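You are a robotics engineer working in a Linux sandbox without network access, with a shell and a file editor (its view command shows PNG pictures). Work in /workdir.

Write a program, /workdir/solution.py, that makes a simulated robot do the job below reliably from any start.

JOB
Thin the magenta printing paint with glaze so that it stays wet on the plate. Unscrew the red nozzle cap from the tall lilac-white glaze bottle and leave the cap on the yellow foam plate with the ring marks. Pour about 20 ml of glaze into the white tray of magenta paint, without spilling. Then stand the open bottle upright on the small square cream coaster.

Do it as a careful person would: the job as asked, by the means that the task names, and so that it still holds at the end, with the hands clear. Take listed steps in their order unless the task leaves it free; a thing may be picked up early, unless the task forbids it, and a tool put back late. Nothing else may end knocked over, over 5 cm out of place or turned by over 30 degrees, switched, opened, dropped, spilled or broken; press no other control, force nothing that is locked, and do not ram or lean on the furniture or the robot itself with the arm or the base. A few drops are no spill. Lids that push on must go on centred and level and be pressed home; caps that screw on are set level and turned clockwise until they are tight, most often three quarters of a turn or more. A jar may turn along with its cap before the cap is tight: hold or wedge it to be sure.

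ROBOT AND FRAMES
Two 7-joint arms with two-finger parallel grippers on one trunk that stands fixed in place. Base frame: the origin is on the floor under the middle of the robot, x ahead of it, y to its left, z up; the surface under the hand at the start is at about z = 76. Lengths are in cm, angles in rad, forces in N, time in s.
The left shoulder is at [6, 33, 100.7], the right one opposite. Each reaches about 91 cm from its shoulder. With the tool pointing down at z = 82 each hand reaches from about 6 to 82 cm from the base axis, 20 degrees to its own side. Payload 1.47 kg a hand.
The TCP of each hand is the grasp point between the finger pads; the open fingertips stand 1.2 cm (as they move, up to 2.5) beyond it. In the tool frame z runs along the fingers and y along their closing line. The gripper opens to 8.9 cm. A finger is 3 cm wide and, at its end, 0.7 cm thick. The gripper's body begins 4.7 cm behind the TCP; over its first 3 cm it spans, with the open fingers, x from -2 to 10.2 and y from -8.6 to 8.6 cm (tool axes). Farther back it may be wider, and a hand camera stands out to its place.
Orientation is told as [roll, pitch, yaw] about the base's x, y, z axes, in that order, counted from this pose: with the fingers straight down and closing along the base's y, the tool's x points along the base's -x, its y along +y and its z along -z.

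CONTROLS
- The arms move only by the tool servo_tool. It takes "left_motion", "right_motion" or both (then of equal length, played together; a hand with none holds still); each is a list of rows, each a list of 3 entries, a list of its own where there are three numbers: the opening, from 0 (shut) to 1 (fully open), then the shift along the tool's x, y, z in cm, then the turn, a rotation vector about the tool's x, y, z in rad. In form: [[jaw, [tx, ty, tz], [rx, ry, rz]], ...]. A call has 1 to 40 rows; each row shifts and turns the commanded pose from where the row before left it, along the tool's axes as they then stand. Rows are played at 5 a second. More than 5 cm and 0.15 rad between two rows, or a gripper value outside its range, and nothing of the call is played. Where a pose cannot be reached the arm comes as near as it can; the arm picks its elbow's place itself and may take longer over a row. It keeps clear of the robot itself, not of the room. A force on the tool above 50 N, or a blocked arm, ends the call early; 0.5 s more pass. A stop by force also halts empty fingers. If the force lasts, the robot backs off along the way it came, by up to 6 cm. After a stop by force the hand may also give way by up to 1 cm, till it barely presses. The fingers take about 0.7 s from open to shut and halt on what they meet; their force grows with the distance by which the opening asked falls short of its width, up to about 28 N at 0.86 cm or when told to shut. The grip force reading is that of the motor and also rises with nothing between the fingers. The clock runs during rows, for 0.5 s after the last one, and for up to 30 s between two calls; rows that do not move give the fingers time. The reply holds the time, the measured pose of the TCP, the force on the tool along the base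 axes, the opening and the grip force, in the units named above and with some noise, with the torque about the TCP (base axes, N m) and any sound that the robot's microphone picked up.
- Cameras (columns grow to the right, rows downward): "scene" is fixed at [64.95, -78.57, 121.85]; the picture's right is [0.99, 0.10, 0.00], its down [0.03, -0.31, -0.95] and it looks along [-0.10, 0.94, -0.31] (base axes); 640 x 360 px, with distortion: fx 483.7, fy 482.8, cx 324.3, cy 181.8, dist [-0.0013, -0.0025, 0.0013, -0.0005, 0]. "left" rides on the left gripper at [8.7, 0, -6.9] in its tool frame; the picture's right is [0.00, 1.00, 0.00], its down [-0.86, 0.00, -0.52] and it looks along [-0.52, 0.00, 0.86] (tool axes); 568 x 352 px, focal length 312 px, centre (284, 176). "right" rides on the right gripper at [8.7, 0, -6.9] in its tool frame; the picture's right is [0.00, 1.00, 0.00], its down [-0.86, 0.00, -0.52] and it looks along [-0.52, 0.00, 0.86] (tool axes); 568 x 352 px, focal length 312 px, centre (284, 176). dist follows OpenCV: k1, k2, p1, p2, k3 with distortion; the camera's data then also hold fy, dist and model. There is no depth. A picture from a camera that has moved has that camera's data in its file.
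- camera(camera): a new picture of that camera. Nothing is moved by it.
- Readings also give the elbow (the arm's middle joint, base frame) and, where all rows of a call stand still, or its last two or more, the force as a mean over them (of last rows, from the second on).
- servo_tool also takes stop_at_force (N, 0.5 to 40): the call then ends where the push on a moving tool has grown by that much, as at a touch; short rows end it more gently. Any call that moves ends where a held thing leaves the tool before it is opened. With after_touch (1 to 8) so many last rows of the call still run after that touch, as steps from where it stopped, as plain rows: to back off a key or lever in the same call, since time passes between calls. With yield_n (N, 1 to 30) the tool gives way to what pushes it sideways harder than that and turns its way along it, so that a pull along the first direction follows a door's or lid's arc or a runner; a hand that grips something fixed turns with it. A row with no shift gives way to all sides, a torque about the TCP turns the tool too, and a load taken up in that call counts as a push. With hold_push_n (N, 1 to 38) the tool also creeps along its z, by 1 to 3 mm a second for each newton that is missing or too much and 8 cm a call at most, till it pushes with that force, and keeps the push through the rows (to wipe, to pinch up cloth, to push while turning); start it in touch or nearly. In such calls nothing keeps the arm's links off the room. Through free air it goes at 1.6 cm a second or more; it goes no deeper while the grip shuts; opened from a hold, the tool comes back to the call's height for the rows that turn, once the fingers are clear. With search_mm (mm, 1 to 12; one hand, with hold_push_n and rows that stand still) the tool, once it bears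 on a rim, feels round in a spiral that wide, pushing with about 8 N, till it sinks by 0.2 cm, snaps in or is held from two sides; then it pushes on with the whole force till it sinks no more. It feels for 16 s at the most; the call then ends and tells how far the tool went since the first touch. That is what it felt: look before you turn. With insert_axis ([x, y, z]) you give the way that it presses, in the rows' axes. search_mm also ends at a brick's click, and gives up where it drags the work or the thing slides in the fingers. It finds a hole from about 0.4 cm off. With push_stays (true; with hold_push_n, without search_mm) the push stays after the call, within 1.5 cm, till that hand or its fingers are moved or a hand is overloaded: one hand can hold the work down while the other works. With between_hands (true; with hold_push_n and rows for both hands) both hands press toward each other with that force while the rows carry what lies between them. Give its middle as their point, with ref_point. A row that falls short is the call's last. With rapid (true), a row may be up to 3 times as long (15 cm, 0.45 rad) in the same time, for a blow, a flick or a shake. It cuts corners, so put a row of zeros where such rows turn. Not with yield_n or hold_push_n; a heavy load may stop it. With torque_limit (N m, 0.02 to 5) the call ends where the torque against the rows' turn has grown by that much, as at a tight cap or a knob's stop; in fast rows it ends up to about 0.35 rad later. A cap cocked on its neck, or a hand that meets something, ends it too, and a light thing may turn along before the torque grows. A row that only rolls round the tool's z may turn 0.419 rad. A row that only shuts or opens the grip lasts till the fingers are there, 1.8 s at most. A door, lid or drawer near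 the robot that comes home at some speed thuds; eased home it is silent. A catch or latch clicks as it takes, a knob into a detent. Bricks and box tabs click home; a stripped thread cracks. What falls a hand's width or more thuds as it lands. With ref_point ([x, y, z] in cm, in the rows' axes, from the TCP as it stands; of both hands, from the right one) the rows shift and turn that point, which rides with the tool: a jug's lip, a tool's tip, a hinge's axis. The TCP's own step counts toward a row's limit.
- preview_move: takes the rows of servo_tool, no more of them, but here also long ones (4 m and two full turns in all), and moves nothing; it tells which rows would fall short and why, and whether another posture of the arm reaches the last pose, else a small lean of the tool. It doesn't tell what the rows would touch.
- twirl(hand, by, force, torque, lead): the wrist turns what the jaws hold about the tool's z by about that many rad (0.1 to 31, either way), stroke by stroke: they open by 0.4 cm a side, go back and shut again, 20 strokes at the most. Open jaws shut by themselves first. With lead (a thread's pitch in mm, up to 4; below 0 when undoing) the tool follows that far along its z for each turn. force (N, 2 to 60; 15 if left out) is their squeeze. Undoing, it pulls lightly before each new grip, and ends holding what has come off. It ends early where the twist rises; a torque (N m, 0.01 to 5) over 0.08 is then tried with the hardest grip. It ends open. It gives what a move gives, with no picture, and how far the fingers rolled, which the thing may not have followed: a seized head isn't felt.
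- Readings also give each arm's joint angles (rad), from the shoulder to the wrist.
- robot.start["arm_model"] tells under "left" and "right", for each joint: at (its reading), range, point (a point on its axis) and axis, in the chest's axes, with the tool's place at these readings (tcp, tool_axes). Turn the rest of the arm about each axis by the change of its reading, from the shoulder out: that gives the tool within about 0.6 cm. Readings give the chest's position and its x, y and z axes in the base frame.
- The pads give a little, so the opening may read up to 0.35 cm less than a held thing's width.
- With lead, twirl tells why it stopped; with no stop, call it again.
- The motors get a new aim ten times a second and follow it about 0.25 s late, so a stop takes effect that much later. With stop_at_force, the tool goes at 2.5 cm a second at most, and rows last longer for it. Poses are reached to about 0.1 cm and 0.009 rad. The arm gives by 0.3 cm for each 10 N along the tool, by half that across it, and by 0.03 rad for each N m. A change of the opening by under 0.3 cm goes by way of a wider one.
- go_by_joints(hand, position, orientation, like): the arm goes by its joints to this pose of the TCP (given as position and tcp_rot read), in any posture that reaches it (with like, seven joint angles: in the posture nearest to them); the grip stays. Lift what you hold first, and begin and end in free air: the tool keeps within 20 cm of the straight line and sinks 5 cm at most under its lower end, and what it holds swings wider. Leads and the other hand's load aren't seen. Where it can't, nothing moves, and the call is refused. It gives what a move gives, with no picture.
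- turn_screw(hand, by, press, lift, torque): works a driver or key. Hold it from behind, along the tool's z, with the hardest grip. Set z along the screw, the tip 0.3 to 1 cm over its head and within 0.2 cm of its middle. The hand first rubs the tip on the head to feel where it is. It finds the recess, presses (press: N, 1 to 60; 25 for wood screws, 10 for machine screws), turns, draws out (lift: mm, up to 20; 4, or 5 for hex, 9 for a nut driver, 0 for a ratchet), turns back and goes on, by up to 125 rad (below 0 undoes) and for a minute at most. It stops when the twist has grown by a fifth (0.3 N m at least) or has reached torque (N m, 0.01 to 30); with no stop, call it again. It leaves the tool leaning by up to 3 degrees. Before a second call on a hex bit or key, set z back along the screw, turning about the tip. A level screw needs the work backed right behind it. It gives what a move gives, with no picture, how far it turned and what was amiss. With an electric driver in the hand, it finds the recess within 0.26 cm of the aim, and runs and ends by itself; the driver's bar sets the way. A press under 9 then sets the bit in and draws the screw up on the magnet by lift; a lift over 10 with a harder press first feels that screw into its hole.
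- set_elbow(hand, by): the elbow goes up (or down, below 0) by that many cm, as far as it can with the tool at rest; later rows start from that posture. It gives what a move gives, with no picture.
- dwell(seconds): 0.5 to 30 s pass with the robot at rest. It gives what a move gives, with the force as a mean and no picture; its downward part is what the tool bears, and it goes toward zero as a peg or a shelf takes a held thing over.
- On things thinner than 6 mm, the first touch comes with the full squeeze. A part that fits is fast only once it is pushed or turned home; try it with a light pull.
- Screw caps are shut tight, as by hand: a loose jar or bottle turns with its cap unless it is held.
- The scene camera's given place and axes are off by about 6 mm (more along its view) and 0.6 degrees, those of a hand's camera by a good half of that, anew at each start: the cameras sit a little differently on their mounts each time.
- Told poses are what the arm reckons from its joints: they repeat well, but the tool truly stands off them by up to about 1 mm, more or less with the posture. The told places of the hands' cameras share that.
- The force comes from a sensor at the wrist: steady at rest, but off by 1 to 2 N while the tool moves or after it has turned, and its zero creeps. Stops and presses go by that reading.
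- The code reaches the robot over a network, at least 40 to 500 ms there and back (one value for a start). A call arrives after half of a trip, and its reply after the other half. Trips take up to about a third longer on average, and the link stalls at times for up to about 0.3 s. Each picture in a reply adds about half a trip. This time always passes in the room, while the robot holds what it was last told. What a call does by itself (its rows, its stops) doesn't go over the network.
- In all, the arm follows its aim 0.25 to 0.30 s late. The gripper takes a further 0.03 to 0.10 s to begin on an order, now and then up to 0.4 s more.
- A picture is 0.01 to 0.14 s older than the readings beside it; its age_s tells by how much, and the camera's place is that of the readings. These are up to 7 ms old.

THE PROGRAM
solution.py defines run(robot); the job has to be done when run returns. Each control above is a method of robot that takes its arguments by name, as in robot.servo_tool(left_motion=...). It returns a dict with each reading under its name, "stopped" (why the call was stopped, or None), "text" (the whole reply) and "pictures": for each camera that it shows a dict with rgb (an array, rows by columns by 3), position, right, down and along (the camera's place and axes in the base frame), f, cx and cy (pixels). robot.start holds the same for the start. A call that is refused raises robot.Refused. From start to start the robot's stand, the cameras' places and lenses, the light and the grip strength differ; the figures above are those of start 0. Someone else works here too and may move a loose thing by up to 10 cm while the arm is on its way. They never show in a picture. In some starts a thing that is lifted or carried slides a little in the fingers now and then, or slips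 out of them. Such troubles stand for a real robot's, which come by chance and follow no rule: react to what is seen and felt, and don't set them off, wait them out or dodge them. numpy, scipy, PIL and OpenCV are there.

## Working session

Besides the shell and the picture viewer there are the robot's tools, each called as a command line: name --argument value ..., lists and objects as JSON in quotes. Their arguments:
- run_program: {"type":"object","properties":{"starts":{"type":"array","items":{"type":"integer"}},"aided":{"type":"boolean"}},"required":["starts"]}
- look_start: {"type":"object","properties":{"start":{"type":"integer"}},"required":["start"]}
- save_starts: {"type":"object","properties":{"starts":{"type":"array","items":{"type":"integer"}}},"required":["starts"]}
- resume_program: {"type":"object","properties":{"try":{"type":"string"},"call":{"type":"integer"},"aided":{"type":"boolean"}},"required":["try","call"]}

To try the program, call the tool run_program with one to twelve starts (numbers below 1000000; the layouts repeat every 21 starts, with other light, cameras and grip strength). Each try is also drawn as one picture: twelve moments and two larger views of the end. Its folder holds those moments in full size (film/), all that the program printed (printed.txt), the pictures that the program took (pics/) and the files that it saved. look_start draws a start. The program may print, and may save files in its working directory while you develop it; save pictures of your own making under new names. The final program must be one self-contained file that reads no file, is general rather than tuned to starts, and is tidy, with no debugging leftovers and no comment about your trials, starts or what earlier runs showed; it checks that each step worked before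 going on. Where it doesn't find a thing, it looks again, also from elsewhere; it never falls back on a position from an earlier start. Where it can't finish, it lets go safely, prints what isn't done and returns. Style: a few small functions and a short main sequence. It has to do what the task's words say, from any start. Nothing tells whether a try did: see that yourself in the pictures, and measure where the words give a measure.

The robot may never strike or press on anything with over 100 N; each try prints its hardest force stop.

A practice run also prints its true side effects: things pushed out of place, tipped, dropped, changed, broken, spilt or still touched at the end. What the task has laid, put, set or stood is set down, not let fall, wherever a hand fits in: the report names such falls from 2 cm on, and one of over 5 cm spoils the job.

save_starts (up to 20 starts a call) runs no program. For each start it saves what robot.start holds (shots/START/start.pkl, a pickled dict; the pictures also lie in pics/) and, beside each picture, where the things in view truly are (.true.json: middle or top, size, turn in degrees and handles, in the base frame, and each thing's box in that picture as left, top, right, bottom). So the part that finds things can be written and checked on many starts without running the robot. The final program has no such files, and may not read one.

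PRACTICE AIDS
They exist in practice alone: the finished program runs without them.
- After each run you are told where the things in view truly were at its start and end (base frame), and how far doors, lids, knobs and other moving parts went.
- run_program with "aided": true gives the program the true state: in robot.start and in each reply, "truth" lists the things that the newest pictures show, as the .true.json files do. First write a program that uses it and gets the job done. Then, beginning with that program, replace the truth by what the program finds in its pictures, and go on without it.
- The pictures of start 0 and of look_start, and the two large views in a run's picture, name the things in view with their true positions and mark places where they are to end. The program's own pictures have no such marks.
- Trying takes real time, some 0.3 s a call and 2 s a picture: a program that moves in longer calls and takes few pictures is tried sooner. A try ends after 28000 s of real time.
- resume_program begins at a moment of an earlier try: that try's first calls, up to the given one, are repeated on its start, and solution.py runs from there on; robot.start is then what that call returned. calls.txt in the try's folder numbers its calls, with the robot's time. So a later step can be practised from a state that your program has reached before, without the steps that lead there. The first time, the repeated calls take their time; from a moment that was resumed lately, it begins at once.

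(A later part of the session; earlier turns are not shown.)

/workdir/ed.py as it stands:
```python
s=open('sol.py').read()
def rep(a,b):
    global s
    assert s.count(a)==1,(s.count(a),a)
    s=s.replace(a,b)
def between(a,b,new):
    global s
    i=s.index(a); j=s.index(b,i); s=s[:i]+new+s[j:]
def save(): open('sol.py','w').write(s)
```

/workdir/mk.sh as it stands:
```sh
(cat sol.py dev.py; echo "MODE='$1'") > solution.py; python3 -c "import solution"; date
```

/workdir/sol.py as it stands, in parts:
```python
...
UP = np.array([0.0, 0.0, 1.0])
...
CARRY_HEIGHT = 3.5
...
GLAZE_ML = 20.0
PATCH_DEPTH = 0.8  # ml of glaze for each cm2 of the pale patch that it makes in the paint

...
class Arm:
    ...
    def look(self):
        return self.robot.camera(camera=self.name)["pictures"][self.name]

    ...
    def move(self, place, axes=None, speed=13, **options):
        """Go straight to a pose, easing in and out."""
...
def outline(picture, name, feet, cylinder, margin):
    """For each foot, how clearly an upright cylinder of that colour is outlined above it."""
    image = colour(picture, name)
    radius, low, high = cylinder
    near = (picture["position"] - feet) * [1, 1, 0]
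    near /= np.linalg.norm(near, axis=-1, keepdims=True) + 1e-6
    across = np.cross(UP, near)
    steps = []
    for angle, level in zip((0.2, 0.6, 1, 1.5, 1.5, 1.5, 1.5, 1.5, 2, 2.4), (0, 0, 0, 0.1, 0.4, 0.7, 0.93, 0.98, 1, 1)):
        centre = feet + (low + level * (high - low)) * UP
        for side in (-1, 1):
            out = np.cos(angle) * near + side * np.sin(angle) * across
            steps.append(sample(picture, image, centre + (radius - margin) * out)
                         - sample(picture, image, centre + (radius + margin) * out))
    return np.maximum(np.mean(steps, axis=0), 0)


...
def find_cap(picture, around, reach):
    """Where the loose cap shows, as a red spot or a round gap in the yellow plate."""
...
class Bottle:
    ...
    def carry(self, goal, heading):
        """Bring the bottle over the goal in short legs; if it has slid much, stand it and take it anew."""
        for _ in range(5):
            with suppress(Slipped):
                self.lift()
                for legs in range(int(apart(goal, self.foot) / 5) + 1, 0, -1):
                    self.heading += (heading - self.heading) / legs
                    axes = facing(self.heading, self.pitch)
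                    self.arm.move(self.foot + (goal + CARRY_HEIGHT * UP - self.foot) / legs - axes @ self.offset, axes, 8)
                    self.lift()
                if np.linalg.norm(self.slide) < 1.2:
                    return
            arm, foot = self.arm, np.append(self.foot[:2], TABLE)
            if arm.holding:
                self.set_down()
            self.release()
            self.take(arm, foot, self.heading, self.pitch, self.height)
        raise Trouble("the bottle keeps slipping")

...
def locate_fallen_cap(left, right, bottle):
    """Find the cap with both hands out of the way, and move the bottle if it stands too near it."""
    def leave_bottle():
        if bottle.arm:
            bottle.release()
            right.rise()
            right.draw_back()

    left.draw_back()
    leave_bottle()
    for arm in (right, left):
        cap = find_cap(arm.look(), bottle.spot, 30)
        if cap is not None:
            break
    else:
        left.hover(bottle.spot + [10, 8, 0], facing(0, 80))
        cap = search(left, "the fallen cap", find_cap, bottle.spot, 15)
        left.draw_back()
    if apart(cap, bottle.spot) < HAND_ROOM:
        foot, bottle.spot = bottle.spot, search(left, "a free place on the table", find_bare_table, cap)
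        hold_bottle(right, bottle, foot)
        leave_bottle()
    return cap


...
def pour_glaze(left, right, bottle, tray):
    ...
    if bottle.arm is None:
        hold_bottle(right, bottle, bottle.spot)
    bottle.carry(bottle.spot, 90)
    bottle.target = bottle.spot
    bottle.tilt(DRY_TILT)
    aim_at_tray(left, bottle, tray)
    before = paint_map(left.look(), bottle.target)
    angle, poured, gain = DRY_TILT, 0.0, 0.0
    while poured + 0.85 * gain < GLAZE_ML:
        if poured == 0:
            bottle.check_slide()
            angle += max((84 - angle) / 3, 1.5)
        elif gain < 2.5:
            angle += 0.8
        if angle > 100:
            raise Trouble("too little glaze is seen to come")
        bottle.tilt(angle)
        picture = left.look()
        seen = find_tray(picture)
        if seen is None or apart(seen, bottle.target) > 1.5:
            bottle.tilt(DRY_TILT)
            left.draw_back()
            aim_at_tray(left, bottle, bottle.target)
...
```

run_program --starts '[12,16,17,18,19,21,35,36,37,39]' --aided true

```text
start 12: the program ran to its end; ended at 1015 s after 556 calls; force stops 0; side effects: none; picture: runs/017_start12/film.png
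truly, at the start (base frame, cm): glaze bottle middle [87.7, -1.7, 84.7], turned -86.0 degrees; paint tray middle [40.0, -13.0, 77.0], turned -90.0 degrees; blank pulpboard coaster middle [40.0, 10.0, 76.1], turned -90.0 degrees; gel printing plate middle [61.7, 24.5, 76.6], turned -90.0 degrees; craft foam plate middle [58.6, -6.2, 76.3], turned -90.0 degrees
truly, at the end (base frame, cm): glaze bottle middle [44.8, 1.1, 84.7], turned -36.0 degrees; paint tray middle [40.0, -13.0, 77.0], turned -90.0 degrees; blank pulpboard coaster middle [40.0, 10.0, 76.1], turned -90.0 degrees; craft foam plate middle [58.6, -6.2, 76.3], turned -90.0 degrees; nozzle cap middle [61.5, -0.2, 78.2], turned 150.0 degrees; paint tray middle [55.5, -28.5, 77.0], turned -88.0 degrees; gel printing plate middle [61.7, 24.5, 76.6], turned -90.0 degrees; monoprint middle [87.0, -24.6, 79.1], its own corners [[88.0, -10.1, 79.1], [74.2, -31.4, 79.1], [86.0, -39.1, 79.1], [99.8, -17.8, 79.1]], 100% lying open; paper pad middle [87.0, -24.6, 77.7], turned -123.0 degrees
WEIGH 2.693 +- 0.017 n 67
Poured about 21 ml.
WEIGH 2.538 +- 0.018 n 69
GRAMS 15.8
Stopped: weighed. Not done: pour the glaze; stand the bottle on the coaster.
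REAL 2015

start 16: the program ran to its end; ended at 952 s after 554 calls; force stops 0; side effects: none; picture: runs/017_start16/film.png
truly, at the start (base frame, cm): glaze bottle middle [87.7, -1.7, 84.7], turned -86.0 degrees; paint tray middle [40.0, -13.0, 77.0], turned -90.0 degrees; blank pulpboard coaster middle [40.0, 10.0, 76.1], turned -90.0 degrees; gel printing plate middle [61.7, 24.5, 76.6], turned -90.0 degrees; craft foam plate middle [58.6, -6.2, 76.3], turned -90.0 degrees; paint tray middle [55.5, -28.5, 77.0], turned -88.0 degrees
truly, at the end (base frame, cm): glaze bottle middle [44.8, 1.2, 84.7], turned -36.0 degrees; paint tray middle [40.0, -13.0, 77.0], turned -90.0 degrees; blank pulpboard coaster middle [40.0, 10.0, 76.1], turned -90.0 degrees; craft foam plate middle [58.6, -6.2, 76.3], turned -90.0 degrees; nozzle cap middle [62.0, 0.4, 78.2], turned 150.0 degrees; paint tray middle [55.5, -28.5, 77.0], turned -88.0 degrees; gel printing plate middle [61.7, 24.5, 76.6], turned -90.0 degrees; print offcut middle [88.1, -16.4, 79.2], its own corners [[89.3, -10.9, 79.1], [83.0, -18.7, 79.1], [86.9, -21.8, 79.2], [93.2, -14.0, 79.1]], 100% lying open; monoprint middle [87.0, -24.6, 79.1], its own corners [[88.0, -10.2, 79.1], [74.2, -31.5, 79.1], [85.9, -39.1, 79.1], [99.8, -17.8, 79.1]], 100% lying open; paper pad middle [87.0, -24.6, 77.7], turned -123.0 degrees
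WEIGH 2.681 +- 0.021 n 60
Poured about 20 ml.
WEIGH 2.610 +- 0.025 n 64
GRAMS 7.2
Stopped: weighed. Not done: pour the glaze; stand the bottle on the coaster.
REAL 1850

start 17: the program ran to its end; ended at 1008 s after 552 calls; force stops 0; side effects: none; picture: runs/017_start17/film.png
truly, at the start (base frame, cm): glaze bottle middle [87.7, -1.7, 84.7], turned -86.0 degrees; paint tray middle [40.0, -13.0, 77.0], turned -90.0 degrees; blank pulpboard coaster middle [40.0, 10.0, 76.1], turned -90.0 degrees; paint tray middle [55.5, -28.5, 77.0], turned -88.0 degrees
truly, at the end (base frame, cm): glaze bottle middle [44.8, 1.0, 84.7], turned -36.0 degrees; paint tray middle [40.0, -13.0, 77.0], turned -90.0 degrees; blank pulpboard coaster middle [40.0, 10.0, 76.1], turned -90.0 degrees; craft foam plate middle [58.6, -6.2, 76.3], turned -90.0 degrees; nozzle cap middle [61.8, -0.1, 78.2], turned 151.0 degrees; paint tray middle [55.5, -28.5, 77.0], turned -88.0 degrees; gel printing plate middle [61.7, 24.5, 76.6], turned -90.0 degrees; print offcut middle [88.1, -16.4, 79.2], its own corners [[89.3, -10.9, 79.1], [83.0, -18.7, 79.1], [86.9, -21.8, 79.2], [93.2, -14.0, 79.1]], 100% lying open; monoprint middle [87.0, -24.6, 79.1], its own corners [[88.0, -10.2, 79.1], [74.2, -31.5, 79.1], [85.9, -39.1, 79.1], [99.8, -17.8, 79.1]], 100% lying open; paper pad middle [87.0, -24.6, 77.7], turned -123.0 degrees
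WEIGH 2.788 +- 0.024 n 59
Poured about 21 ml.
WEIGH 2.586 +- 0.022 n 61
GRAMS 20.6
Stopped: weighed. Not done: pour the glaze; stand the bottle on the coaster.
REAL 1883

start 18: the program ran to its end; ended at 974 s after 554 calls; force stops 0; side effects: none; picture: runs/017_start18/film.png
truly, at the start (base frame, cm): glaze bottle middle [87.7, -1.7, 84.7], turned -86.0 degrees; paint tray middle [40.0, -13.0, 77.0], turned -90.0 degrees; blank pulpboard coaster middle [40.0, 10.0, 76.1], turned -90.0 degrees; gel printing plate middle [61.7, 24.5, 76.6], turned -90.0 degrees; craft foam plate middle [58.6, -6.2, 76.3], turned -90.0 degrees; paint tray middle [55.5, -28.5, 77.0], turned -88.0 degrees
truly, at the end (base frame, cm): glaze bottle middle [44.8, 1.3, 84.7], turned -36.0 degrees; paint tray middle [40.0, -13.0, 77.0], turned -90.0 degrees; blank pulpboard coaster middle [40.0, 10.0, 76.1], turned -90.0 degrees; craft foam plate middle [58.6, -6.2, 76.3], turned -90.0 degrees; nozzle cap middle [61.8, 0.2, 78.2], turned 150.0 degrees; paint tray middle [55.5, -28.5, 77.0], turned -88.0 degrees; gel printing plate middle [61.7, 24.5, 76.6], turned -90.0 degrees
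WEIGH 2.750 +- 0.013 n 69
Poured about 23 ml.
WEIGH 2.542 +- 0.014 n 69
GRAMS 21.2
Stopped: weighed. Not done: pour the glaze; stand the bottle on the coaster.
REAL 1844

start 19: the program ran to its end; ended at 1073 s after 554 calls; force stops 0; side effects: none; picture: runs/017_start19/film.png
truly, at the start (base frame, cm): glaze bottle middle [87.7, -1.7, 84.7], turned -86.0 degrees; paint tray middle [40.0, -13.0, 77.0], turned -90.0 degrees; blank pulpboard coaster middle [40.0, 10.0, 76.1], turned -90.0 degrees; gel printing plate middle [61.7, 24.5, 76.6], turned -90.0 degrees; craft foam plate middle [58.6, -6.2, 76.3], turned -90.0 degrees
truly, at the end (base frame, cm): glaze bottle middle [44.8, 1.1, 84.7], turned -35.0 degrees; paint tray middle [40.0, -13.0, 77.0], turned -90.0 degrees; blank pulpboard coaster middle [40.0, 10.0, 76.1], turned -90.0 degrees; craft foam plate middle [58.6, -6.2, 76.3], turned -90.0 degrees; nozzle cap middle [61.8, 0.0, 78.2], turned 151.0 degrees; paint tray middle [55.5, -28.5, 77.0], turned -88.0 degrees; gel printing plate middle [61.7, 24.5, 76.6], turned -90.0 degrees; print offcut middle [88.1, -16.3, 79.2], its own corners [[89.3, -10.9, 79.1], [83.0, -18.7, 79.1], [86.9, -21.8, 79.2], [93.2, -14.0, 79.1]], 100% lying open; monoprint middle [87.0, -24.6, 79.1], its own corners [[88.0, -10.1, 79.1], [74.2, -31.4, 79.1], [86.0, -39.1, 79.1], [99.8, -17.8, 79.1]], 100% lying open; paper pad middle [87.0, -24.6, 77.7], turned -123.0 degrees
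WEIGH 2.733 +- 0.014 n 68
Poured about 20 ml.
WEIGH 2.562 +- 0.013 n 70
GRAMS 17.4
Stopped: weighed. Not done: pour the glaze; stand the bottle on the coaster.
REAL 1953

start 21: the program ran to its end; ended at 1018 s after 559 calls; force stops 0; side effects: none; picture: runs/017_start21/film.png
truly, at the start (base frame, cm): glaze bottle middle [87.7, 3.3, 84.7], turned -86.0 degrees; paint tray middle [40.0, -8.0, 77.0], turned -90.0 degrees; blank pulpboard coaster middle [40.0, 15.0, 76.1], turned -90.0 degrees; paint tray middle [55.5, -23.5, 77.0], turned -88.0 degrees
truly, at the end (base frame, cm): glaze bottle middle [46.6, 4.6, 84.7], turned -154.0 degrees; paint tray middle [40.0, -8.0, 77.0], turned -90.0 degrees; blank pulpboard coaster middle [40.0, 15.0, 76.1], turned -90.0 degrees; craft foam plate middle [58.6, -1.2, 76.3], turned -90.0 degrees; nozzle cap middle [62.3, 3.1, 78.2], turned 34.0 degrees; paint tray middle [55.5, -23.5, 77.0], turned -88.0 degrees; gel printing plate middle [61.7, 29.5, 76.6], turned -90.0 degrees; print offcut middle [88.1, -11.4, 79.2], its own corners [[89.3, -5.9, 79.1], [83.0, -13.7, 79.1], [86.9, -16.8, 79.2], [93.2, -9.0, 79.1]], 100% lying open; monoprint middle [87.0, -19.6, 79.1], its own corners [[88.0, -5.2, 79.1], [74.2, -26.5, 79.1], [85.9, -34.1, 79.1], [99.8, -12.8, 79.1]], 100% lying open; paper pad middle [87.0, -19.6, 77.7], turned -123.0 degrees; print tray middle [87.0, -19.6, 78.2], turned -123.0 degrees
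WEIGH 2.766 +- 0.022 n 57
Poured about 22 ml.
WEIGH 2.536 +- 0.025 n 60
GRAMS 23.4
Stopped: weighed. Not done: pour the glaze; stand the bottle on the coaster.
REAL 1959

start 35: the program ran to its end; ended at 1018 s after 552 calls; force stops 0; side effects: none; picture: runs/017_start35/film.png
truly, at the start (base frame, cm): glaze bottle middle [87.7, -1.7, 84.7], turned -86.0 degrees; paint tray middle [40.0, -13.0, 77.0], turned -90.0 degrees; blank pulpboard coaster middle [40.0, 10.0, 76.1], turned -90.0 degrees; gel printing plate middle [61.7, 24.5, 76.6], turned -90.0 degrees; craft foam plate middle [58.6, -6.2, 76.3], turned -90.0 degrees
truly, at the end (base frame, cm): glaze bottle middle [45.0, 0.7, 84.7], turned -36.0 degrees; paint tray middle [40.0, -13.0, 77.0], turned -90.0 degrees; blank pulpboard coaster middle [40.0, 10.0, 76.1], turned -90.0 degrees; craft foam plate middle [58.6, -6.2, 76.3], turned -90.0 degrees; nozzle cap middle [61.4, 0.0, 78.2], turned 151.0 degrees; paint tray middle [55.5, -28.5, 77.0], turned -88.0 degrees; gel printing plate middle [61.7, 24.5, 76.6], turned -90.0 degrees; print offcut middle [88.1, -16.3, 79.2], its own corners [[89.3, -10.9, 79.1], [83.0, -18.7, 79.1], [86.9, -21.8, 79.2], [93.2, -14.0, 79.1]], 100% lying open; monoprint middle [87.0, -24.6, 79.1], its own corners [[88.0, -10.1, 79.1], [74.2, -31.4, 79.1], [86.0, -39.1, 79.1], [99.8, -17.8, 79.1]], 100% lying open; paper pad middle [87.0, -24.6, 77.7], turned -123.0 degrees; print tray middle [87.0, -24.6, 78.2], turned -123.0 degrees
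WEIGH 2.723 +- 0.020 n 64
Poured about 20 ml.
WEIGH 2.576 +- 0.021 n 67
GRAMS 15.0
Stopped: weighed. Not done: pour the glaze; stand the bottle on the coaster.
REAL 1990

start 36: the program ran to its end; ended at 996 s after 622 calls; force stops 0; side effects: none; picture: runs/017_start36/film.png
truly, at the start (base frame, cm): glaze bottle middle [87.7, -1.7, 84.7], turned -86.0 degrees; paint tray middle [40.0, -13.0, 77.0], turned -90.0 degrees; blank pulpboard coaster middle [40.0, 10.0, 76.1], turned -90.0 degrees; gel printing plate middle [61.7, 24.5, 76.6], turned -90.0 degrees; paint tray middle [55.5, -28.5, 77.0], turned -88.0 degrees
truly, at the end (base frame, cm): glaze bottle middle [44.8, 1.0, 84.7], turned -36.0 degrees; paint tray middle [40.0, -13.0, 77.0], turned -90.0 degrees; blank pulpboard coaster middle [40.0, 10.0, 76.1], turned -90.0 degrees; craft foam plate middle [58.6, -6.2, 76.3], turned -90.0 degrees; nozzle cap middle [61.5, 0.0, 78.2], turned 145.0 degrees; paint tray middle [55.5, -28.5, 77.0], turned -88.0 degrees; gel printing plate middle [61.7, 24.5, 76.6], turned -90.0 degrees; print offcut middle [88.1, -16.4, 79.2], its own corners [[89.3, -10.9, 79.1], [83.0, -18.7, 79.1], [86.9, -21.8, 79.2], [93.2, -14.0, 79.1]], 100% lying open; monoprint middle [87.0, -24.6, 79.1], its own corners [[88.0, -10.2, 79.1], [74.2, -31.5, 79.1], [85.9, -39.1, 79.1], [99.8, -17.8, 79.1]], 100% lying open; paper pad middle [87.0, -24.6, 77.7], turned -123.0 degrees
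WEIGH 2.743 +- 0.012 n 69
Poured about 20 ml.
WEIGH 2.577 +- 0.012 n 69
GRAMS 16.9
Stopped: weighed. Not done: pour the glaze; stand the bottle on the coaster.
REAL 1901

start 37: the program ran to its end; ended at 923 s after 552 calls; force stops 0; side effects: none; picture: runs/017_start37/film.png
truly, at the start (base frame, cm): glaze bottle middle [87.7, -1.7, 84.7], turned -86.0 degrees; paint tray middle [40.0, -13.0, 77.0], turned -90.0 degrees; blank pulpboard coaster middle [40.0, 10.0, 76.1], turned -90.0 degrees; paint tray middle [55.5, -28.5, 77.0], turned -88.0 degrees; craft foam plate middle [58.6, -6.2, 76.3], turned -90.0 degrees
truly, at the end (base frame, cm): glaze bottle middle [44.8, 0.9, 84.7], turned -36.0 degrees; paint tray middle [40.0, -13.0, 77.0], turned -90.0 degrees; blank pulpboard coaster middle [40.0, 10.0, 76.1], turned -90.0 degrees; craft foam plate middle [58.6, -6.2, 76.3], turned -90.0 degrees; nozzle cap middle [61.2, 0.0, 78.2], turned 148.0 degrees; paint tray middle [55.5, -28.5, 77.0], turned -88.0 degrees; gel printing plate middle [61.7, 24.5, 76.6], turned -90.0 degrees; print offcut middle [88.1, -16.4, 79.2], its own corners [[89.3, -10.9, 79.1], [83.0, -18.7, 79.1], [86.9, -21.8, 79.2], [93.2, -14.0, 79.1]], 100% lying open; monoprint middle [87.0, -24.6, 79.1], its own corners [[88.0, -10.2, 79.1], [74.2, -31.5, 79.1], [85.9, -39.1, 79.1], [99.8, -17.8, 79.1]], 100% lying open; paper pad middle [87.0, -24.6, 77.7], turned -123.0 degrees
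WEIGH 2.773 +- 0.015 n 68
Poured about 21 ml.
WEIGH 2.555 +- 0.017 n 67
GRAMS 22.2
Stopped: weighed. Not done: pour the glaze; stand the bottle on the coaster.
REAL 1819

start 39: the program ran to its end; ended at 1025 s after 567 calls; force stops 0; side effects: none; picture: runs/017_start39/film.png
truly, at the start (base frame, cm): glaze bottle middle [87.7, -1.7, 84.7], turned -86.0 degrees; paint tray middle [40.0, -13.0, 77.0], turned -90.0 degrees; blank pulpboard coaster middle [40.0, 10.0, 76.1], turned -90.0 degrees; paint tray middle [55.5, -28.5, 77.0], turned -88.0 degrees; gel printing plate middle [61.7, 24.5, 76.6], turned -90.0 degrees; craft foam plate middle [58.6, -6.2, 76.3], turned -90.0 degrees
truly, at the end (base frame, cm): glaze bottle middle [44.9, 1.0, 84.7], turned -36.0 degrees; paint tray middle [40.0, -13.0, 77.0], turned -90.0 degrees; blank pulpboard coaster middle [40.0, 10.0, 76.1], turned -90.0 degrees; craft foam plate middle [58.6, -6.2, 76.3], turned -90.0 degrees; nozzle cap middle [62.0, -0.8, 78.2], turned 151.0 degrees; paint tray middle [55.5, -28.5, 77.0], turned -88.0 degrees; gel printing plate middle [61.7, 24.5, 76.6], turned -90.0 degrees; print offcut middle [88.1, -16.4, 79.2], its own corners [[89.3, -10.9, 79.1], [83.0, -18.7, 79.1], [86.9, -21.8, 79.2], [93.2, -14.0, 79.1]], 100% lying open; monoprint middle [87.0, -24.6, 79.1], its own corners [[88.0, -10.2, 79.1], [74.2, -31.5, 79.1], [85.9, -39.1, 79.1], [99.8, -17.8, 79.1]], 100% lying open; paper pad middle [87.0, -24.6, 77.7], turned -123.0 degrees
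WEIGH 2.764 +- 0.013 n 68
Poured about 20 ml.
WEIGH 2.549 +- 0.013 n 66
GRAMS 21.9
Stopped: weighed. Not done: pour the glaze; stand the bottle on the coaster.
REAL 2114
```

```bash
cd /workdir && python3 - <<'E'
from ed import *
rep("PATCH_DEPTH = 0.8 ","PATCH_DEPTH = 0.72 ")
rep("while poured + 0.85 * gain < GLAZE_ML:","while poured + gain < GLAZE_ML:")
rep("""        elif gain < 2.5:
            angle += 0.8
""","""        elif gain < 1.8:
            angle += 0.7
""")
save()
E
sh mk.sh drop
```

```text
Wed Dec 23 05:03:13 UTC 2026
```

run_program --starts '[21,22,24,26,31,33]' --aided true

```text
start 21: the program ran to its end; ended at 243 s after 169 calls; force stops 0; side effects: glaze bottle/cap tipped; picture: runs/018_start21/film.png
truly, at the start (base frame, cm): glaze bottle middle [87.7, 3.3, 84.7], turned -86.0 degrees; paint tray middle [40.0, -8.0, 77.0], turned -90.0 degrees; blank pulpboard coaster middle [40.0, 15.0, 76.1], turned -90.0 degrees; paint tray middle [55.5, -23.5, 77.0], turned -88.0 degrees
truly, at the end (base frame, cm): glaze bottle middle [40.9, 14.5, 85.0], turned -147.0 degrees; paint tray middle [40.0, -8.0, 77.0], turned -90.0 degrees; blank pulpboard coaster middle [40.0, 15.0, 76.1], turned -90.0 degrees; nozzle cap middle [56.9, 2.1, 78.0], turned -52.0 degrees; craft foam plate middle [58.6, -1.2, 76.3], turned -90.0 degrees; paint tray middle [55.5, -23.5, 77.0], turned -88.0 degrees; gel printing plate middle [61.7, 29.5, 76.6], turned -90.0 degrees
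DROP 5
Poured about 0 ml.
REAL 467

start 22: the program ran to its end; ended at 233 s after 176 calls; force stops 0; side effects: none; picture: runs/018_start22/film.png
truly, at the start (base frame, cm): glaze bottle middle [87.7, -6.7, 84.7], turned -86.0 degrees; paint tray middle [40.0, -18.0, 77.0], turned -90.0 degrees; blank pulpboard coaster middle [40.0, 5.0, 76.1], turned -90.0 degrees; paint tray middle [55.5, -33.5, 77.0], turned -88.0 degrees; gel printing plate middle [61.7, 19.5, 76.6], turned -90.0 degrees; craft foam plate middle [58.6, -11.2, 76.3], turned -90.0 degrees
truly, at the end (base frame, cm): glaze bottle middle [39.6, 5.5, 85.0], turned -35.0 degrees; paint tray middle [40.0, -18.0, 77.0], turned -90.0 degrees; blank pulpboard coaster middle [40.0, 5.0, 76.1], turned -90.0 degrees; craft foam plate middle [58.6, -11.2, 76.3], turned -90.0 degrees; nozzle cap middle [62.3, -7.3, 78.2], turned -102.0 degrees; paint tray middle [55.5, -33.5, 77.0], turned -88.0 degrees; gel printing plate middle [61.7, 19.5, 76.6], turned -90.0 degrees; paper sheet middle [62.2, 49.5, 76.0], its own corners [[51.2, 63.2, 76.0], [51.7, 35.4, 76.0], [73.2, 35.7, 76.0], [72.8, 63.6, 76.0]], 100% lying open
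DROP 2
Poured about 0 ml.
REAL 445

start 24: the program ran to its end; ended at 239 s after 169 calls; force stops 0; side effects: none; picture: runs/018_start24/film.png
truly, at the start (base frame, cm): glaze bottle middle [87.7, 3.3, 84.7], turned -86.0 degrees; paint tray middle [40.0, -8.0, 77.0], turned -90.0 degrees; blank pulpboard coaster middle [40.0, 15.0, 76.1], turned -90.0 degrees; paint tray middle [55.5, -23.5, 77.0], turned -88.0 degrees
truly, at the end (base frame, cm): glaze bottle middle [39.8, 15.5, 85.0], turned -145.0 degrees; paint tray middle [40.0, -8.0, 77.0], turned -90.0 degrees; blank pulpboard coaster middle [40.0, 15.0, 76.1], turned -90.0 degrees; nozzle cap middle [54.0, 3.9, 78.2], turned 173.0 degrees; craft foam plate middle [58.6, -1.2, 76.3], turned -90.0 degrees; paint tray middle [55.5, -23.5, 77.0], turned -88.0 degrees; gel printing plate middle [61.7, 29.5, 76.6], turned -90.0 degrees
truly, parts that move: brayer roller turns from 0 (shut) to 360 (open) degrees: 0 at the start, 0 to 0 on the way, 0 at the end
DROP 4
Poured about 0 ml.
REAL 468

start 26: the program ran to its end; ended at 241 s after 143 calls; force stops 0; side effects: glaze bottle/cap tipped; picture: runs/018_start26/film.png
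truly, at the start (base frame, cm): glaze bottle middle [87.7, -1.7, 84.7], turned -86.0 degrees; paint tray middle [40.0, -13.0, 77.0], turned -90.0 degrees; blank pulpboard coaster middle [40.0, 10.0, 76.1], turned -90.0 degrees
truly, at the end (base frame, cm): glaze bottle middle [39.9, 10.7, 85.0], turned -30.0 degrees; paint tray middle [40.0, -13.0, 77.0], turned -90.0 degrees; blank pulpboard coaster middle [40.0, 10.0, 76.1], turned -90.0 degrees; craft foam plate middle [58.6, -6.2, 76.3], turned -90.0 degrees; nozzle cap middle [62.6, 0.1, 77.8], turned -130.0 degrees; paint tray middle [55.5, -28.5, 77.0], turned -88.0 degrees; gel printing plate middle [61.7, 24.5, 76.6], turned -90.0 degrees
DROP 5
Poured about 0 ml.
REAL 477

start 31: the program ran to its end; ended at 232 s after 142 calls; force stops 0; side effects: glaze bottle/cap tipped; picture: runs/018_start31/film.png
truly, at the start (base frame, cm): glaze bottle middle [87.7, -1.7, 84.7], turned -86.0 degrees; paint tray middle [40.0, -13.0, 77.0], turned -90.0 degrees; blank pulpboard coaster middle [40.0, 10.0, 76.1], turned -90.0 degrees; paint tray middle [55.5, -28.5, 77.0], turned -88.0 degrees; craft foam plate middle [58.6, -6.2, 76.3], turned -90.0 degrees
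truly, at the end (base frame, cm): glaze bottle middle [39.9, 9.6, 85.0], turned -30.0 degrees; paint tray middle [40.0, -13.0, 77.0], turned -90.0 degrees; blank pulpboard coaster middle [40.0, 10.0, 76.1], turned -90.0 degrees; craft foam plate middle [58.6, -6.2, 76.3], turned -90.0 degrees; nozzle cap middle [62.1, 0.7, 78.0], turned -89.0 degrees; paint tray middle [55.5, -28.5, 77.0], turned -88.0 degrees; gel printing plate middle [61.7, 24.5, 76.6], turned -90.0 degrees
DROP 3
Poured about 0 ml.
REAL 422

start 33: the program ran to its end; ended at 115 s after 79 calls; force stops 0; side effects: glaze bottle/cap tipped; picture: runs/018_start33/film.png
truly, at the start (base frame, cm): glaze bottle middle [87.7, -1.7, 84.7], turned -86.0 degrees; paint tray middle [40.0, -13.0, 77.0], turned -90.0 degrees; blank pulpboard coaster middle [40.0, 10.0, 76.1], turned -90.0 degrees; gel printing plate middle [61.7, 24.5, 76.6], turned -90.0 degrees; paint tray middle [55.5, -28.5, 77.0], turned -88.0 degrees; craft foam plate middle [58.6, -6.2, 76.3], turned -90.0 degrees
truly, at the end (base frame, cm): glaze bottle middle [45.5, 0.1, 84.7], turned -33.0 degrees; paint tray middle [40.0, -13.0, 77.0], turned -90.0 degrees; blank pulpboard coaster middle [40.0, 10.0, 76.1], turned -90.0 degrees; paint tray middle [55.5, -28.5, 77.0], turned -88.0 degrees; gel printing plate middle [61.7, 24.5, 76.6], turned -90.0 degrees; craft foam plate middle [58.6, -6.2, 76.3], turned -90.0 degrees
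DROP 5
Stopped: the fallen cap cannot be seen. Not done: unscrew the cap and leave it on the plate; pour the glaze; stand the bottle on the coaster.
REAL 237
```

View /workdir/runs/018_start33/film.png

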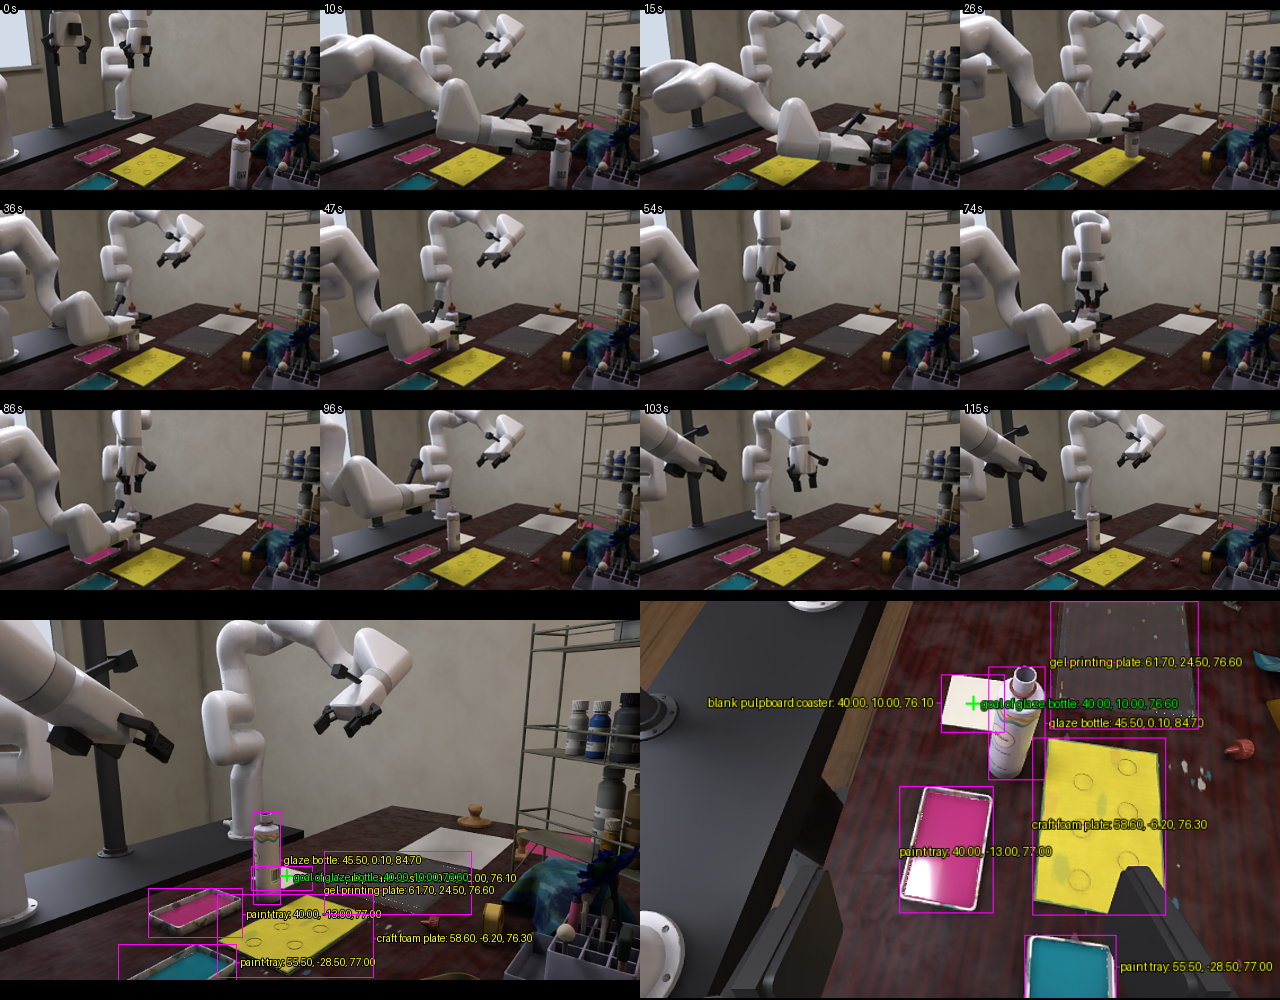

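```bash
cd /workdir && grep -n -A40 "DROP" runs/018_start33/log.txt | cut -c1-230 | grep -E "LOOK|find_|DROP|sound|thud"
```

```text
79:DROP 5
81-58 [176] remove_cap>lay_cap>grip left 77.9 [45.74, -0.04, 98.66] [0.1, -0.1, 0.2] 4.44 [0.288, 0.157, 0.436, 1.808, -0.072, 1.19, 2.663] heard: thud
87-64 [193] remove_cap LOOK right [('glaze bottle', [45.5, 0.1, 84.7], 0), ('nozzle cap', [76.4, 7.2, 77.3], 90)]
94-70 [214] remove_cap>locate_fallen_cap LOOK right [('glaze bottle', [45.5, 0.1, 84.7], 0)]
95-      find_cap None
96-71 [215] remove_cap>locate_fallen_cap LOOK left [('glaze bottle', [45.5, 0.1, 84.7], 0)]
97-      find_cap None
99-73 [222] remove_cap>locate_fallen_cap>search LOOK left [('glaze bottle', [45.5, 0.1, 84.7], 0), ('nozzle cap', [76.4, 7.2, 77.3], 90)]
100-      find_cap None
102-75 [225] remove_cap>locate_fallen_cap>search LOOK left [('glaze bottle', [45.5, 0.1, 84.7], 0), ('nozzle cap', [76.4, 7.2, 77.3], 90)]
103-      find_cap None
105-77 [229] remove_cap>locate_fallen_cap>search LOOK left [('glaze bottle', [45.5, 0.1, 84.7], 0), ('nozzle cap', [76.4, 7.2, 77.3], 90)]
106-      find_cap None
```

```bash
cd /workdir && cat > t11.py <<'E'
import pickle,glob,numpy as np
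from sol import *
np.set_printoptions(precision=1,suppress=True)
for d in sorted(glob.glob('runs/01[58]_*')):
    cap=None
    P=[(f,)+pickle.load(open(f,'rb')) for f in sorted(glob.glob(d+'/*.pkl'))]
    for f,p,t,who in P:
        if 'locate_fallen_cap' in who and 'hold_bottle' not in who and 'take' not in who and 'carry' not in who:
            b=[x['centre'] for x in t if 'bottle' in x['name']]; c=[x['centre'] for x in t if 'cap' in x['name']]
            if not b: continue
            spot=np.array([b[0][0],b[0][1],76.])
            print(f,who[-20:],c,find_cap(p,spot,30),find_cap(p,spot+[5,0,0],30), find_cap(p,spot+[10,0,0],24) if 'search' in who else '')
E
python3 t11.py
```

```text
runs/018_start21/075_right.pkl ap>locate_fallen_cap [[49.3, 0.3, 77.3]] [49.3  0.4 76. ] [49.3  0.4 76. ] 
runs/018_start21/076_left.pkl te_fallen_cap>search [[49.3, 0.3, 77.3]] [50.9 -8.  76. ] [50.9 -8.  76. ] [50.9 -8.  76. ]
runs/018_start22/070_right.pkl ap>locate_fallen_cap [[61.8, -3.1, 78.2]] [62.  -2.6 76. ] [62.  -2.6 76. ] 
runs/018_start24/075_right.pkl ap>locate_fallen_cap [[55.5, 3.5, 78.2]] [55.   3.9 76. ] [55.   3.9 76. ] 
runs/018_start24/076_left.pkl te_fallen_cap>search [[55.5, 3.5, 78.2]] [55.2  4.1 76. ] [55.2  4.1 76. ] [55.2  4.1 76. ]
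runs/018_start26/070_right.pkl ap>locate_fallen_cap [[47.4, 13.0, 77.1]] None None 
runs/018_start26/071_left.pkl ap>locate_fallen_cap [[47.4, 13.0, 77.1]] [47.5 13.  76. ] [47.5 13.  76. ] 
runs/018_start31/070_right.pkl ap>locate_fallen_cap [[54.5, 0.6, 78.0]] [55.2  2.2 76. ] [55.2  2.2 76. ] 
runs/018_start33/070_right.pkl ap>locate_fallen_cap [] None [78.7  8.3 76. ] 
runs/018_start33/071_left.pkl ap>locate_fallen_cap [] None [77.5  7.5 76. ] 
runs/018_start33/073_left.pkl te_fallen_cap>search [[76.4, 7.2, 77.3]] None None None
runs/018_start33/075_left.pkl te_fallen_cap>search [[76.4, 7.2, 77.3]] None None None
runs/018_start33/077_left.pkl te_fallen_cap>search [[76.4, 7.2, 77.3]] None None None
```

```bash
cd /workdir && python3 - <<'E'
from ed import *
rep("cap = find_cap(arm.look(), bottle.spot, 30)","cap = find_cap(arm.look(), bottle.spot + [5, 0, 0], 30)")
rep("""                    self.arm.move(self.foot + (goal + CARRY_HEIGHT * UP - self.foot) / legs - axes @ self.offset, axes, 8)
""","""                    foot = self.foot + (goal + CARRY_HEIGHT * UP - self.foot) / legs
                    self.arm.move(foot - axes @ self.offset, axes, speed=8)
""")
rep("""    steps = []
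    for angle, level in zip((0.2, 0.6, 1, 1.5, 1.5, 1.5, 1.5, 1.5, 2, 2.4), (0, 0, 0, 0.1, 0.4, 0.7, 0.93, 0.98, 1, 1)):
""","""    angles = (0.2, 0.6, 1, 1.5, 1.5, 1.5, 1.5, 1.5, 2, 2.4)
    levels = (0, 0, 0, 0.1, 0.4, 0.7, 0.93, 0.98, 1, 1)
    steps = []
    for angle, level in zip(angles, levels):
""")
save()
E
awk 'length>120{print FILENAME": "FNR": "length}' sol.py; python3 -m pyflakes sol.py 2>&1 | head; cp sol.py solution.py; python3 -c "import solution"; grep -n -i "truth\|open(\|pickle" solution.py
```

```text
python3.13: No module named pyflakes
```

run_program --starts '[42,43,44,45,46,47,48,49,50,51,52,53]' --aided false

```text
start 42: the program ran to its end; ended at 183 s after 140 calls; force stops 0; side effects: none; picture: runs/019_start42/film.png
truly, at the start (base frame, cm): glaze bottle middle [87.7, 3.3, 84.7], turned -86.0 degrees; paint tray middle [40.0, -8.0, 77.0], turned -90.0 degrees; blank pulpboard coaster middle [40.0, 15.0, 76.1], turned -90.0 degrees; gel printing plate middle [61.7, 29.5, 76.6], turned -90.0 degrees; craft foam plate middle [58.6, -1.2, 76.3], turned -90.0 degrees
truly, at the end (base frame, cm): glaze bottle middle [39.9, 15.3, 85.0], turned -143.0 degrees; paint tray middle [40.0, -8.0, 77.0], turned -90.0 degrees; blank pulpboard coaster middle [40.0, 15.0, 76.1], turned -90.0 degrees; craft foam plate middle [58.6, -1.2, 76.3], turned -90.0 degrees; nozzle cap middle [61.9, 4.0, 78.2], turned 37.0 degrees; paint tray middle [55.5, -23.5, 77.0], turned -88.0 degrees; gel printing plate middle [61.7, 29.5, 76.6], turned -90.0 degrees
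Poured about 19 ml.

start 43: the program ran to its end; ended at 175 s after 135 calls; force stops 0; side effects: none; picture: runs/019_start43/film.png
truly, at the start (base frame, cm): glaze bottle middle [87.7, -6.7, 84.7], turned -86.0 degrees; paint tray middle [40.0, -18.0, 77.0], turned -90.0 degrees; blank pulpboard coaster middle [40.0, 5.0, 76.1], turned -90.0 degrees; craft foam plate middle [58.6, -11.2, 76.3], turned -90.0 degrees
truly, at the end (base frame, cm): glaze bottle middle [40.9, 5.6, 85.0], turned -35.0 degrees; paint tray middle [40.0, -18.0, 77.0], turned -90.0 degrees; blank pulpboard coaster middle [40.0, 5.0, 76.1], turned -90.0 degrees; craft foam plate middle [58.6, -11.2, 76.3], turned -90.0 degrees; nozzle cap middle [61.8, -4.2, 78.2], turned 153.0 degrees; paint tray middle [55.5, -33.5, 77.0], turned -88.0 degrees; gel printing plate middle [61.7, 19.5, 76.6], turned -90.0 degrees; paper sheet middle [62.2, 49.5, 76.0], its own corners [[51.2, 63.2, 76.0], [51.7, 35.4, 76.0], [73.2, 35.7, 76.0], [72.8, 63.6, 76.0]], 100% lying open
Poured about 22 ml.

start 44: the program ran to its end; ended at 189 s after 135 calls; force stops 0; side effects: none; picture: runs/019_start44/film.png
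truly, at the start (base frame, cm): glaze bottle middle [87.7, -1.7, 84.7], turned -86.0 degrees; paint tray middle [40.0, -13.0, 77.0], turned -90.0 degrees; blank pulpboard coaster middle [40.0, 10.0, 76.1], turned -90.0 degrees; paint tray middle [55.5, -28.5, 77.0], turned -88.0 degrees; craft foam plate middle [58.6, -6.2, 76.3], turned -90.0 degrees; gel printing plate middle [61.7, 24.5, 76.6], turned -90.0 degrees
truly, at the end (base frame, cm): glaze bottle middle [40.2, 10.3, 85.0], turned -31.0 degrees; paint tray middle [40.0, -13.0, 77.0], turned -90.0 degrees; blank pulpboard coaster middle [40.0, 10.0, 76.1], turned -90.0 degrees; craft foam plate middle [58.6, -6.2, 76.3], turned -90.0 degrees; nozzle cap middle [61.5, -0.1, 78.2], turned 150.0 degrees; paint tray middle [55.5, -28.5, 77.0], turned -88.0 degrees; gel printing plate middle [61.7, 24.5, 76.6], turned -90.0 degrees
Poured about 19 ml.

start 45: the program ran to its end; ended at 162 s after 142 calls; force stops 0; side effects: none; picture: runs/019_start45/film.png
truly, at the start (base frame, cm): glaze bottle middle [87.7, 3.3, 84.7], turned -86.0 degrees; paint tray middle [40.0, -8.0, 77.0], turned -90.0 degrees; blank pulpboard coaster middle [40.0, 15.0, 76.1], turned -90.0 degrees; paint tray middle [55.5, -23.5, 77.0], turned -88.0 degrees; craft foam plate middle [58.6, -1.2, 76.3], turned -90.0 degrees
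truly, at the end (base frame, cm): glaze bottle middle [40.2, 14.8, 85.0], turned -145.0 degrees; paint tray middle [40.0, -8.0, 77.0], turned -90.0 degrees; blank pulpboard coaster middle [40.0, 15.0, 76.1], turned -90.0 degrees; craft foam plate middle [58.6, -1.2, 76.3], turned -90.0 degrees; nozzle cap middle [61.9, 1.0, 78.2], turned 35.0 degrees; paint tray middle [55.5, -23.5, 77.0], turned -88.0 degrees; gel printing plate middle [61.7, 29.5, 76.6], turned -90.0 degrees
Poured about 21 ml.

start 46: the program ran to its end; ended at 169 s after 139 calls; force stops 0; side effects: none; picture: runs/019_start46/film.png
truly, at the start (base frame, cm): glaze bottle middle [87.7, -6.7, 84.7], turned -86.0 degrees; paint tray middle [40.0, -18.0, 77.0], turned -90.0 degrees; blank pulpboard coaster middle [40.0, 5.0, 76.1], turned -90.0 degrees; paint tray middle [55.5, -33.5, 77.0], turned -88.0 degrees; craft foam plate middle [58.6, -11.2, 76.3], turned -90.0 degrees; gel printing plate middle [61.7, 19.5, 76.6], turned -90.0 degrees
truly, at the end (base frame, cm): glaze bottle middle [40.6, 5.2, 85.0], turned -25.0 degrees; paint tray middle [40.0, -18.0, 77.0], turned -90.0 degrees; blank pulpboard coaster middle [40.0, 5.0, 76.1], turned -90.0 degrees; craft foam plate middle [58.6, -11.2, 76.3], turned -90.0 degrees; nozzle cap middle [61.5, -3.7, 78.2], turned 154.0 degrees; paint tray middle [55.5, -33.5, 77.0], turned -88.0 degrees; gel printing plate middle [61.7, 19.5, 76.6], turned -90.0 degrees; paper sheet middle [62.2, 49.5, 76.0], its own corners [[51.2, 63.2, 76.0], [51.7, 35.4, 76.0], [73.2, 35.7, 76.0], [72.8, 63.6, 76.0]], 100% lying open
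Poured about 20 ml.

start 47: the program ran to its end; ended at 154 s after 141 calls; force stops 0; side effects: none; picture: runs/019_start47/film.png
truly, at the start (base frame, cm): glaze bottle middle [87.7, -1.7, 84.7], turned -86.0 degrees; paint tray middle [40.0, -13.0, 77.0], turned -90.0 degrees; blank pulpboard coaster middle [40.0, 10.0, 76.1], turned -90.0 degrees; paint tray middle [55.5, -28.5, 77.0], turned -88.0 degrees; craft foam plate middle [58.6, -6.2, 76.3], turned -90.0 degrees
truly, at the end (base frame, cm): glaze bottle middle [40.0, 10.4, 85.0], turned -33.0 degrees; paint tray middle [40.0, -13.0, 77.0], turned -90.0 degrees; blank pulpboard coaster middle [40.0, 10.0, 76.1], turned -90.0 degrees; craft foam plate middle [58.6, -6.2, 76.3], turned -90.0 degrees; nozzle cap middle [61.9, -0.4, 78.2], turned 151.0 degrees; paint tray middle [55.5, -28.5, 77.0], turned -88.0 degrees; gel printing plate middle [61.7, 24.5, 76.6], turned -90.0 degrees
Poured about 20 ml.

start 48: the program ran to its end; ended at 186 s after 161 calls; force stops 0; side effects: none; picture: runs/019_start48/film.png
truly, at the start (base frame, cm): glaze bottle middle [87.7, 3.3, 84.7], turned -86.0 degrees; paint tray middle [40.0, -8.0, 77.0], turned -90.0 degrees; blank pulpboard coaster middle [40.0, 15.0, 76.1], turned -90.0 degrees; paint tray middle [55.5, -23.5, 77.0], turned -88.0 degrees; craft foam plate middle [58.6, -1.2, 76.3], turned -90.0 degrees
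truly, at the end (base frame, cm): glaze bottle middle [40.5, 15.0, 85.0], turned -154.0 degrees; paint tray middle [40.0, -8.0, 77.0], turned -90.0 degrees; blank pulpboard coaster middle [40.0, 15.0, 76.1], turned -90.0 degrees; craft foam plate middle [58.6, -1.2, 76.3], turned -90.0 degrees; nozzle cap middle [61.5, 2.6, 78.2], turned 26.0 degrees; paint tray middle [55.5, -23.5, 77.0], turned -88.0 degrees; gel printing plate middle [61.7, 29.5, 76.6], turned -90.0 degrees
truly, parts that move: brayer roller turns from 0 (shut) to 360 (open) degrees: 0 at the start, 0 to 0 on the way, 0 at the end
Poured about 20 ml.

start 49: the program ran to its end; ended at 200 s after 167 calls; force stops 0; side effects: none; picture: runs/019_start49/film.png
truly, at the start (base frame, cm): glaze bottle middle [87.7, -6.7, 84.7], turned -86.0 degrees; paint tray middle [40.0, -18.0, 77.0], turned -90.0 degrees; blank pulpboard coaster middle [40.0, 5.0, 76.1], turned -90.0 degrees; gel printing plate middle [61.7, 19.5, 76.6], turned -90.0 degrees
truly, at the end (base frame, cm): glaze bottle middle [39.9, 4.6, 85.0], turned -35.0 degrees; paint tray middle [40.0, -18.0, 77.0], turned -90.0 degrees; blank pulpboard coaster middle [40.0, 5.0, 76.1], turned -90.0 degrees; craft foam plate middle [58.6, -11.2, 76.3], turned -90.0 degrees; nozzle cap middle [62.0, -5.2, 78.2], turned 149.0 degrees; paint tray middle [55.5, -33.5, 77.0], turned -88.0 degrees; gel printing plate middle [61.7, 19.5, 76.6], turned -90.0 degrees; paper sheet middle [62.2, 49.5, 76.0], its own corners [[51.2, 63.2, 76.0], [51.7, 35.4, 76.0], [73.2, 35.7, 76.0], [72.8, 63.6, 76.0]], 100% lying open
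Poured about 19 ml.

start 50: the program ran to its end; ended at 171 s after 137 calls; force stops 0; side effects: none; picture: runs/019_start50/film.png
truly, at the start (base frame, cm): glaze bottle middle [87.7, -1.7, 84.7], turned -86.0 degrees; paint tray middle [40.0, -13.0, 77.0], turned -90.0 degrees; blank pulpboard coaster middle [40.0, 10.0, 76.1], turned -90.0 degrees; craft foam plate middle [58.6, -6.2, 76.3], turned -90.0 degrees; paint tray middle [55.5, -28.5, 77.0], turned -88.0 degrees
truly, at the end (base frame, cm): glaze bottle middle [40.0, 10.2, 85.0], turned -35.0 degrees; paint tray middle [40.0, -13.0, 77.0], turned -90.0 degrees; blank pulpboard coaster middle [40.0, 10.0, 76.1], turned -90.0 degrees; craft foam plate middle [58.6, -6.2, 76.3], turned -90.0 degrees; nozzle cap middle [62.5, -0.1, 78.2], turned 150.0 degrees; paint tray middle [55.5, -28.5, 77.0], turned -88.0 degrees; gel printing plate middle [61.7, 24.5, 76.6], turned -90.0 degrees
Poured about 20 ml.

start 51: the program ran to its end; ended at 186 s after 133 calls; force stops 0; side effects: none; picture: runs/019_start51/film.png
truly, at the start (base frame, cm): glaze bottle middle [87.7, -6.7, 84.7], turned -86.0 degrees; paint tray middle [40.0, -18.0, 77.0], turned -90.0 degrees; blank pulpboard coaster middle [40.0, 5.0, 76.1], turned -90.0 degrees; craft foam plate middle [58.6, -11.2, 76.3], turned -90.0 degrees; paint tray middle [55.5, -33.5, 77.0], turned -88.0 degrees
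truly, at the end (base frame, cm): glaze bottle middle [39.7, 5.1, 85.0], turned -26.0 degrees; paint tray middle [40.0, -18.0, 77.0], turned -90.0 degrees; blank pulpboard coaster middle [40.0, 5.0, 76.1], turned -90.0 degrees; craft foam plate middle [58.6, -11.2, 76.3], turned -90.0 degrees; nozzle cap middle [61.6, -4.3, 78.2], turned 154.0 degrees; paint tray middle [55.5, -33.5, 77.0], turned -88.0 degrees; gel printing plate middle [61.7, 19.5, 76.6], turned -90.0 degrees; paper sheet middle [62.2, 49.5, 76.0], its own corners [[51.2, 63.2, 76.0], [51.7, 35.4, 76.0], [73.2, 35.7, 76.0], [72.8, 63.6, 76.0]], 100% lying open
Poured about 19 ml.

start 52: the program ran to its end; ended at 151 s after 139 calls; force stops 0; side effects: none; picture: runs/019_start52/film.png
truly, at the start (base frame, cm): glaze bottle middle [87.7, -1.7, 84.7], turned -86.0 degrees; paint tray middle [40.0, -13.0, 77.0], turned -90.0 degrees; blank pulpboard coaster middle [40.0, 10.0, 76.1], turned -90.0 degrees; craft foam plate middle [58.6, -6.2, 76.3], turned -90.0 degrees; paint tray middle [55.5, -28.5, 77.0], turned -88.0 degrees
truly, at the end (base frame, cm): glaze bottle middle [40.7, 9.4, 85.0], turned -31.0 degrees; paint tray middle [40.0, -13.0, 77.0], turned -90.0 degrees; blank pulpboard coaster middle [40.0, 10.0, 76.1], turned -90.0 degrees; craft foam plate middle [58.6, -6.2, 76.3], turned -90.0 degrees; nozzle cap middle [61.9, -1.0, 78.2], turned 150.0 degrees; paint tray middle [55.5, -28.5, 77.0], turned -88.0 degrees; gel printing plate middle [61.7, 24.5, 76.6], turned -90.0 degrees
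Poured about 20 ml.

start 53: the program ran to its end; ended at 171 s after 137 calls; force stops 0; side effects: none; picture: runs/019_start53/film.png
truly, at the start (base frame, cm): glaze bottle middle [87.7, -1.7, 84.7], turned -86.0 degrees; paint tray middle [40.0, -13.0, 77.0], turned -90.0 degrees; blank pulpboard coaster middle [40.0, 10.0, 76.1], turned -90.0 degrees; gel printing plate middle [61.7, 24.5, 76.6], turned -90.0 degrees; paint tray middle [55.5, -28.5, 77.0], turned -88.0 degrees; craft foam plate middle [58.6, -6.2, 76.3], turned -90.0 degrees
truly, at the end (base frame, cm): glaze bottle middle [39.9, 10.1, 85.0], turned -32.0 degrees; paint tray middle [40.0, -13.0, 77.0], turned -90.0 degrees; blank pulpboard coaster middle [40.0, 10.0, 76.1], turned -90.0 degrees; craft foam plate middle [58.6, -6.2, 76.3], turned -90.0 degrees; nozzle cap middle [61.8, 0.4, 78.2], turned 150.0 degrees; paint tray middle [55.5, -28.5, 77.0], turned -88.0 degrees; gel printing plate middle [61.7, 24.5, 76.6], turned -90.0 degrees
Poured about 20 ml.
```

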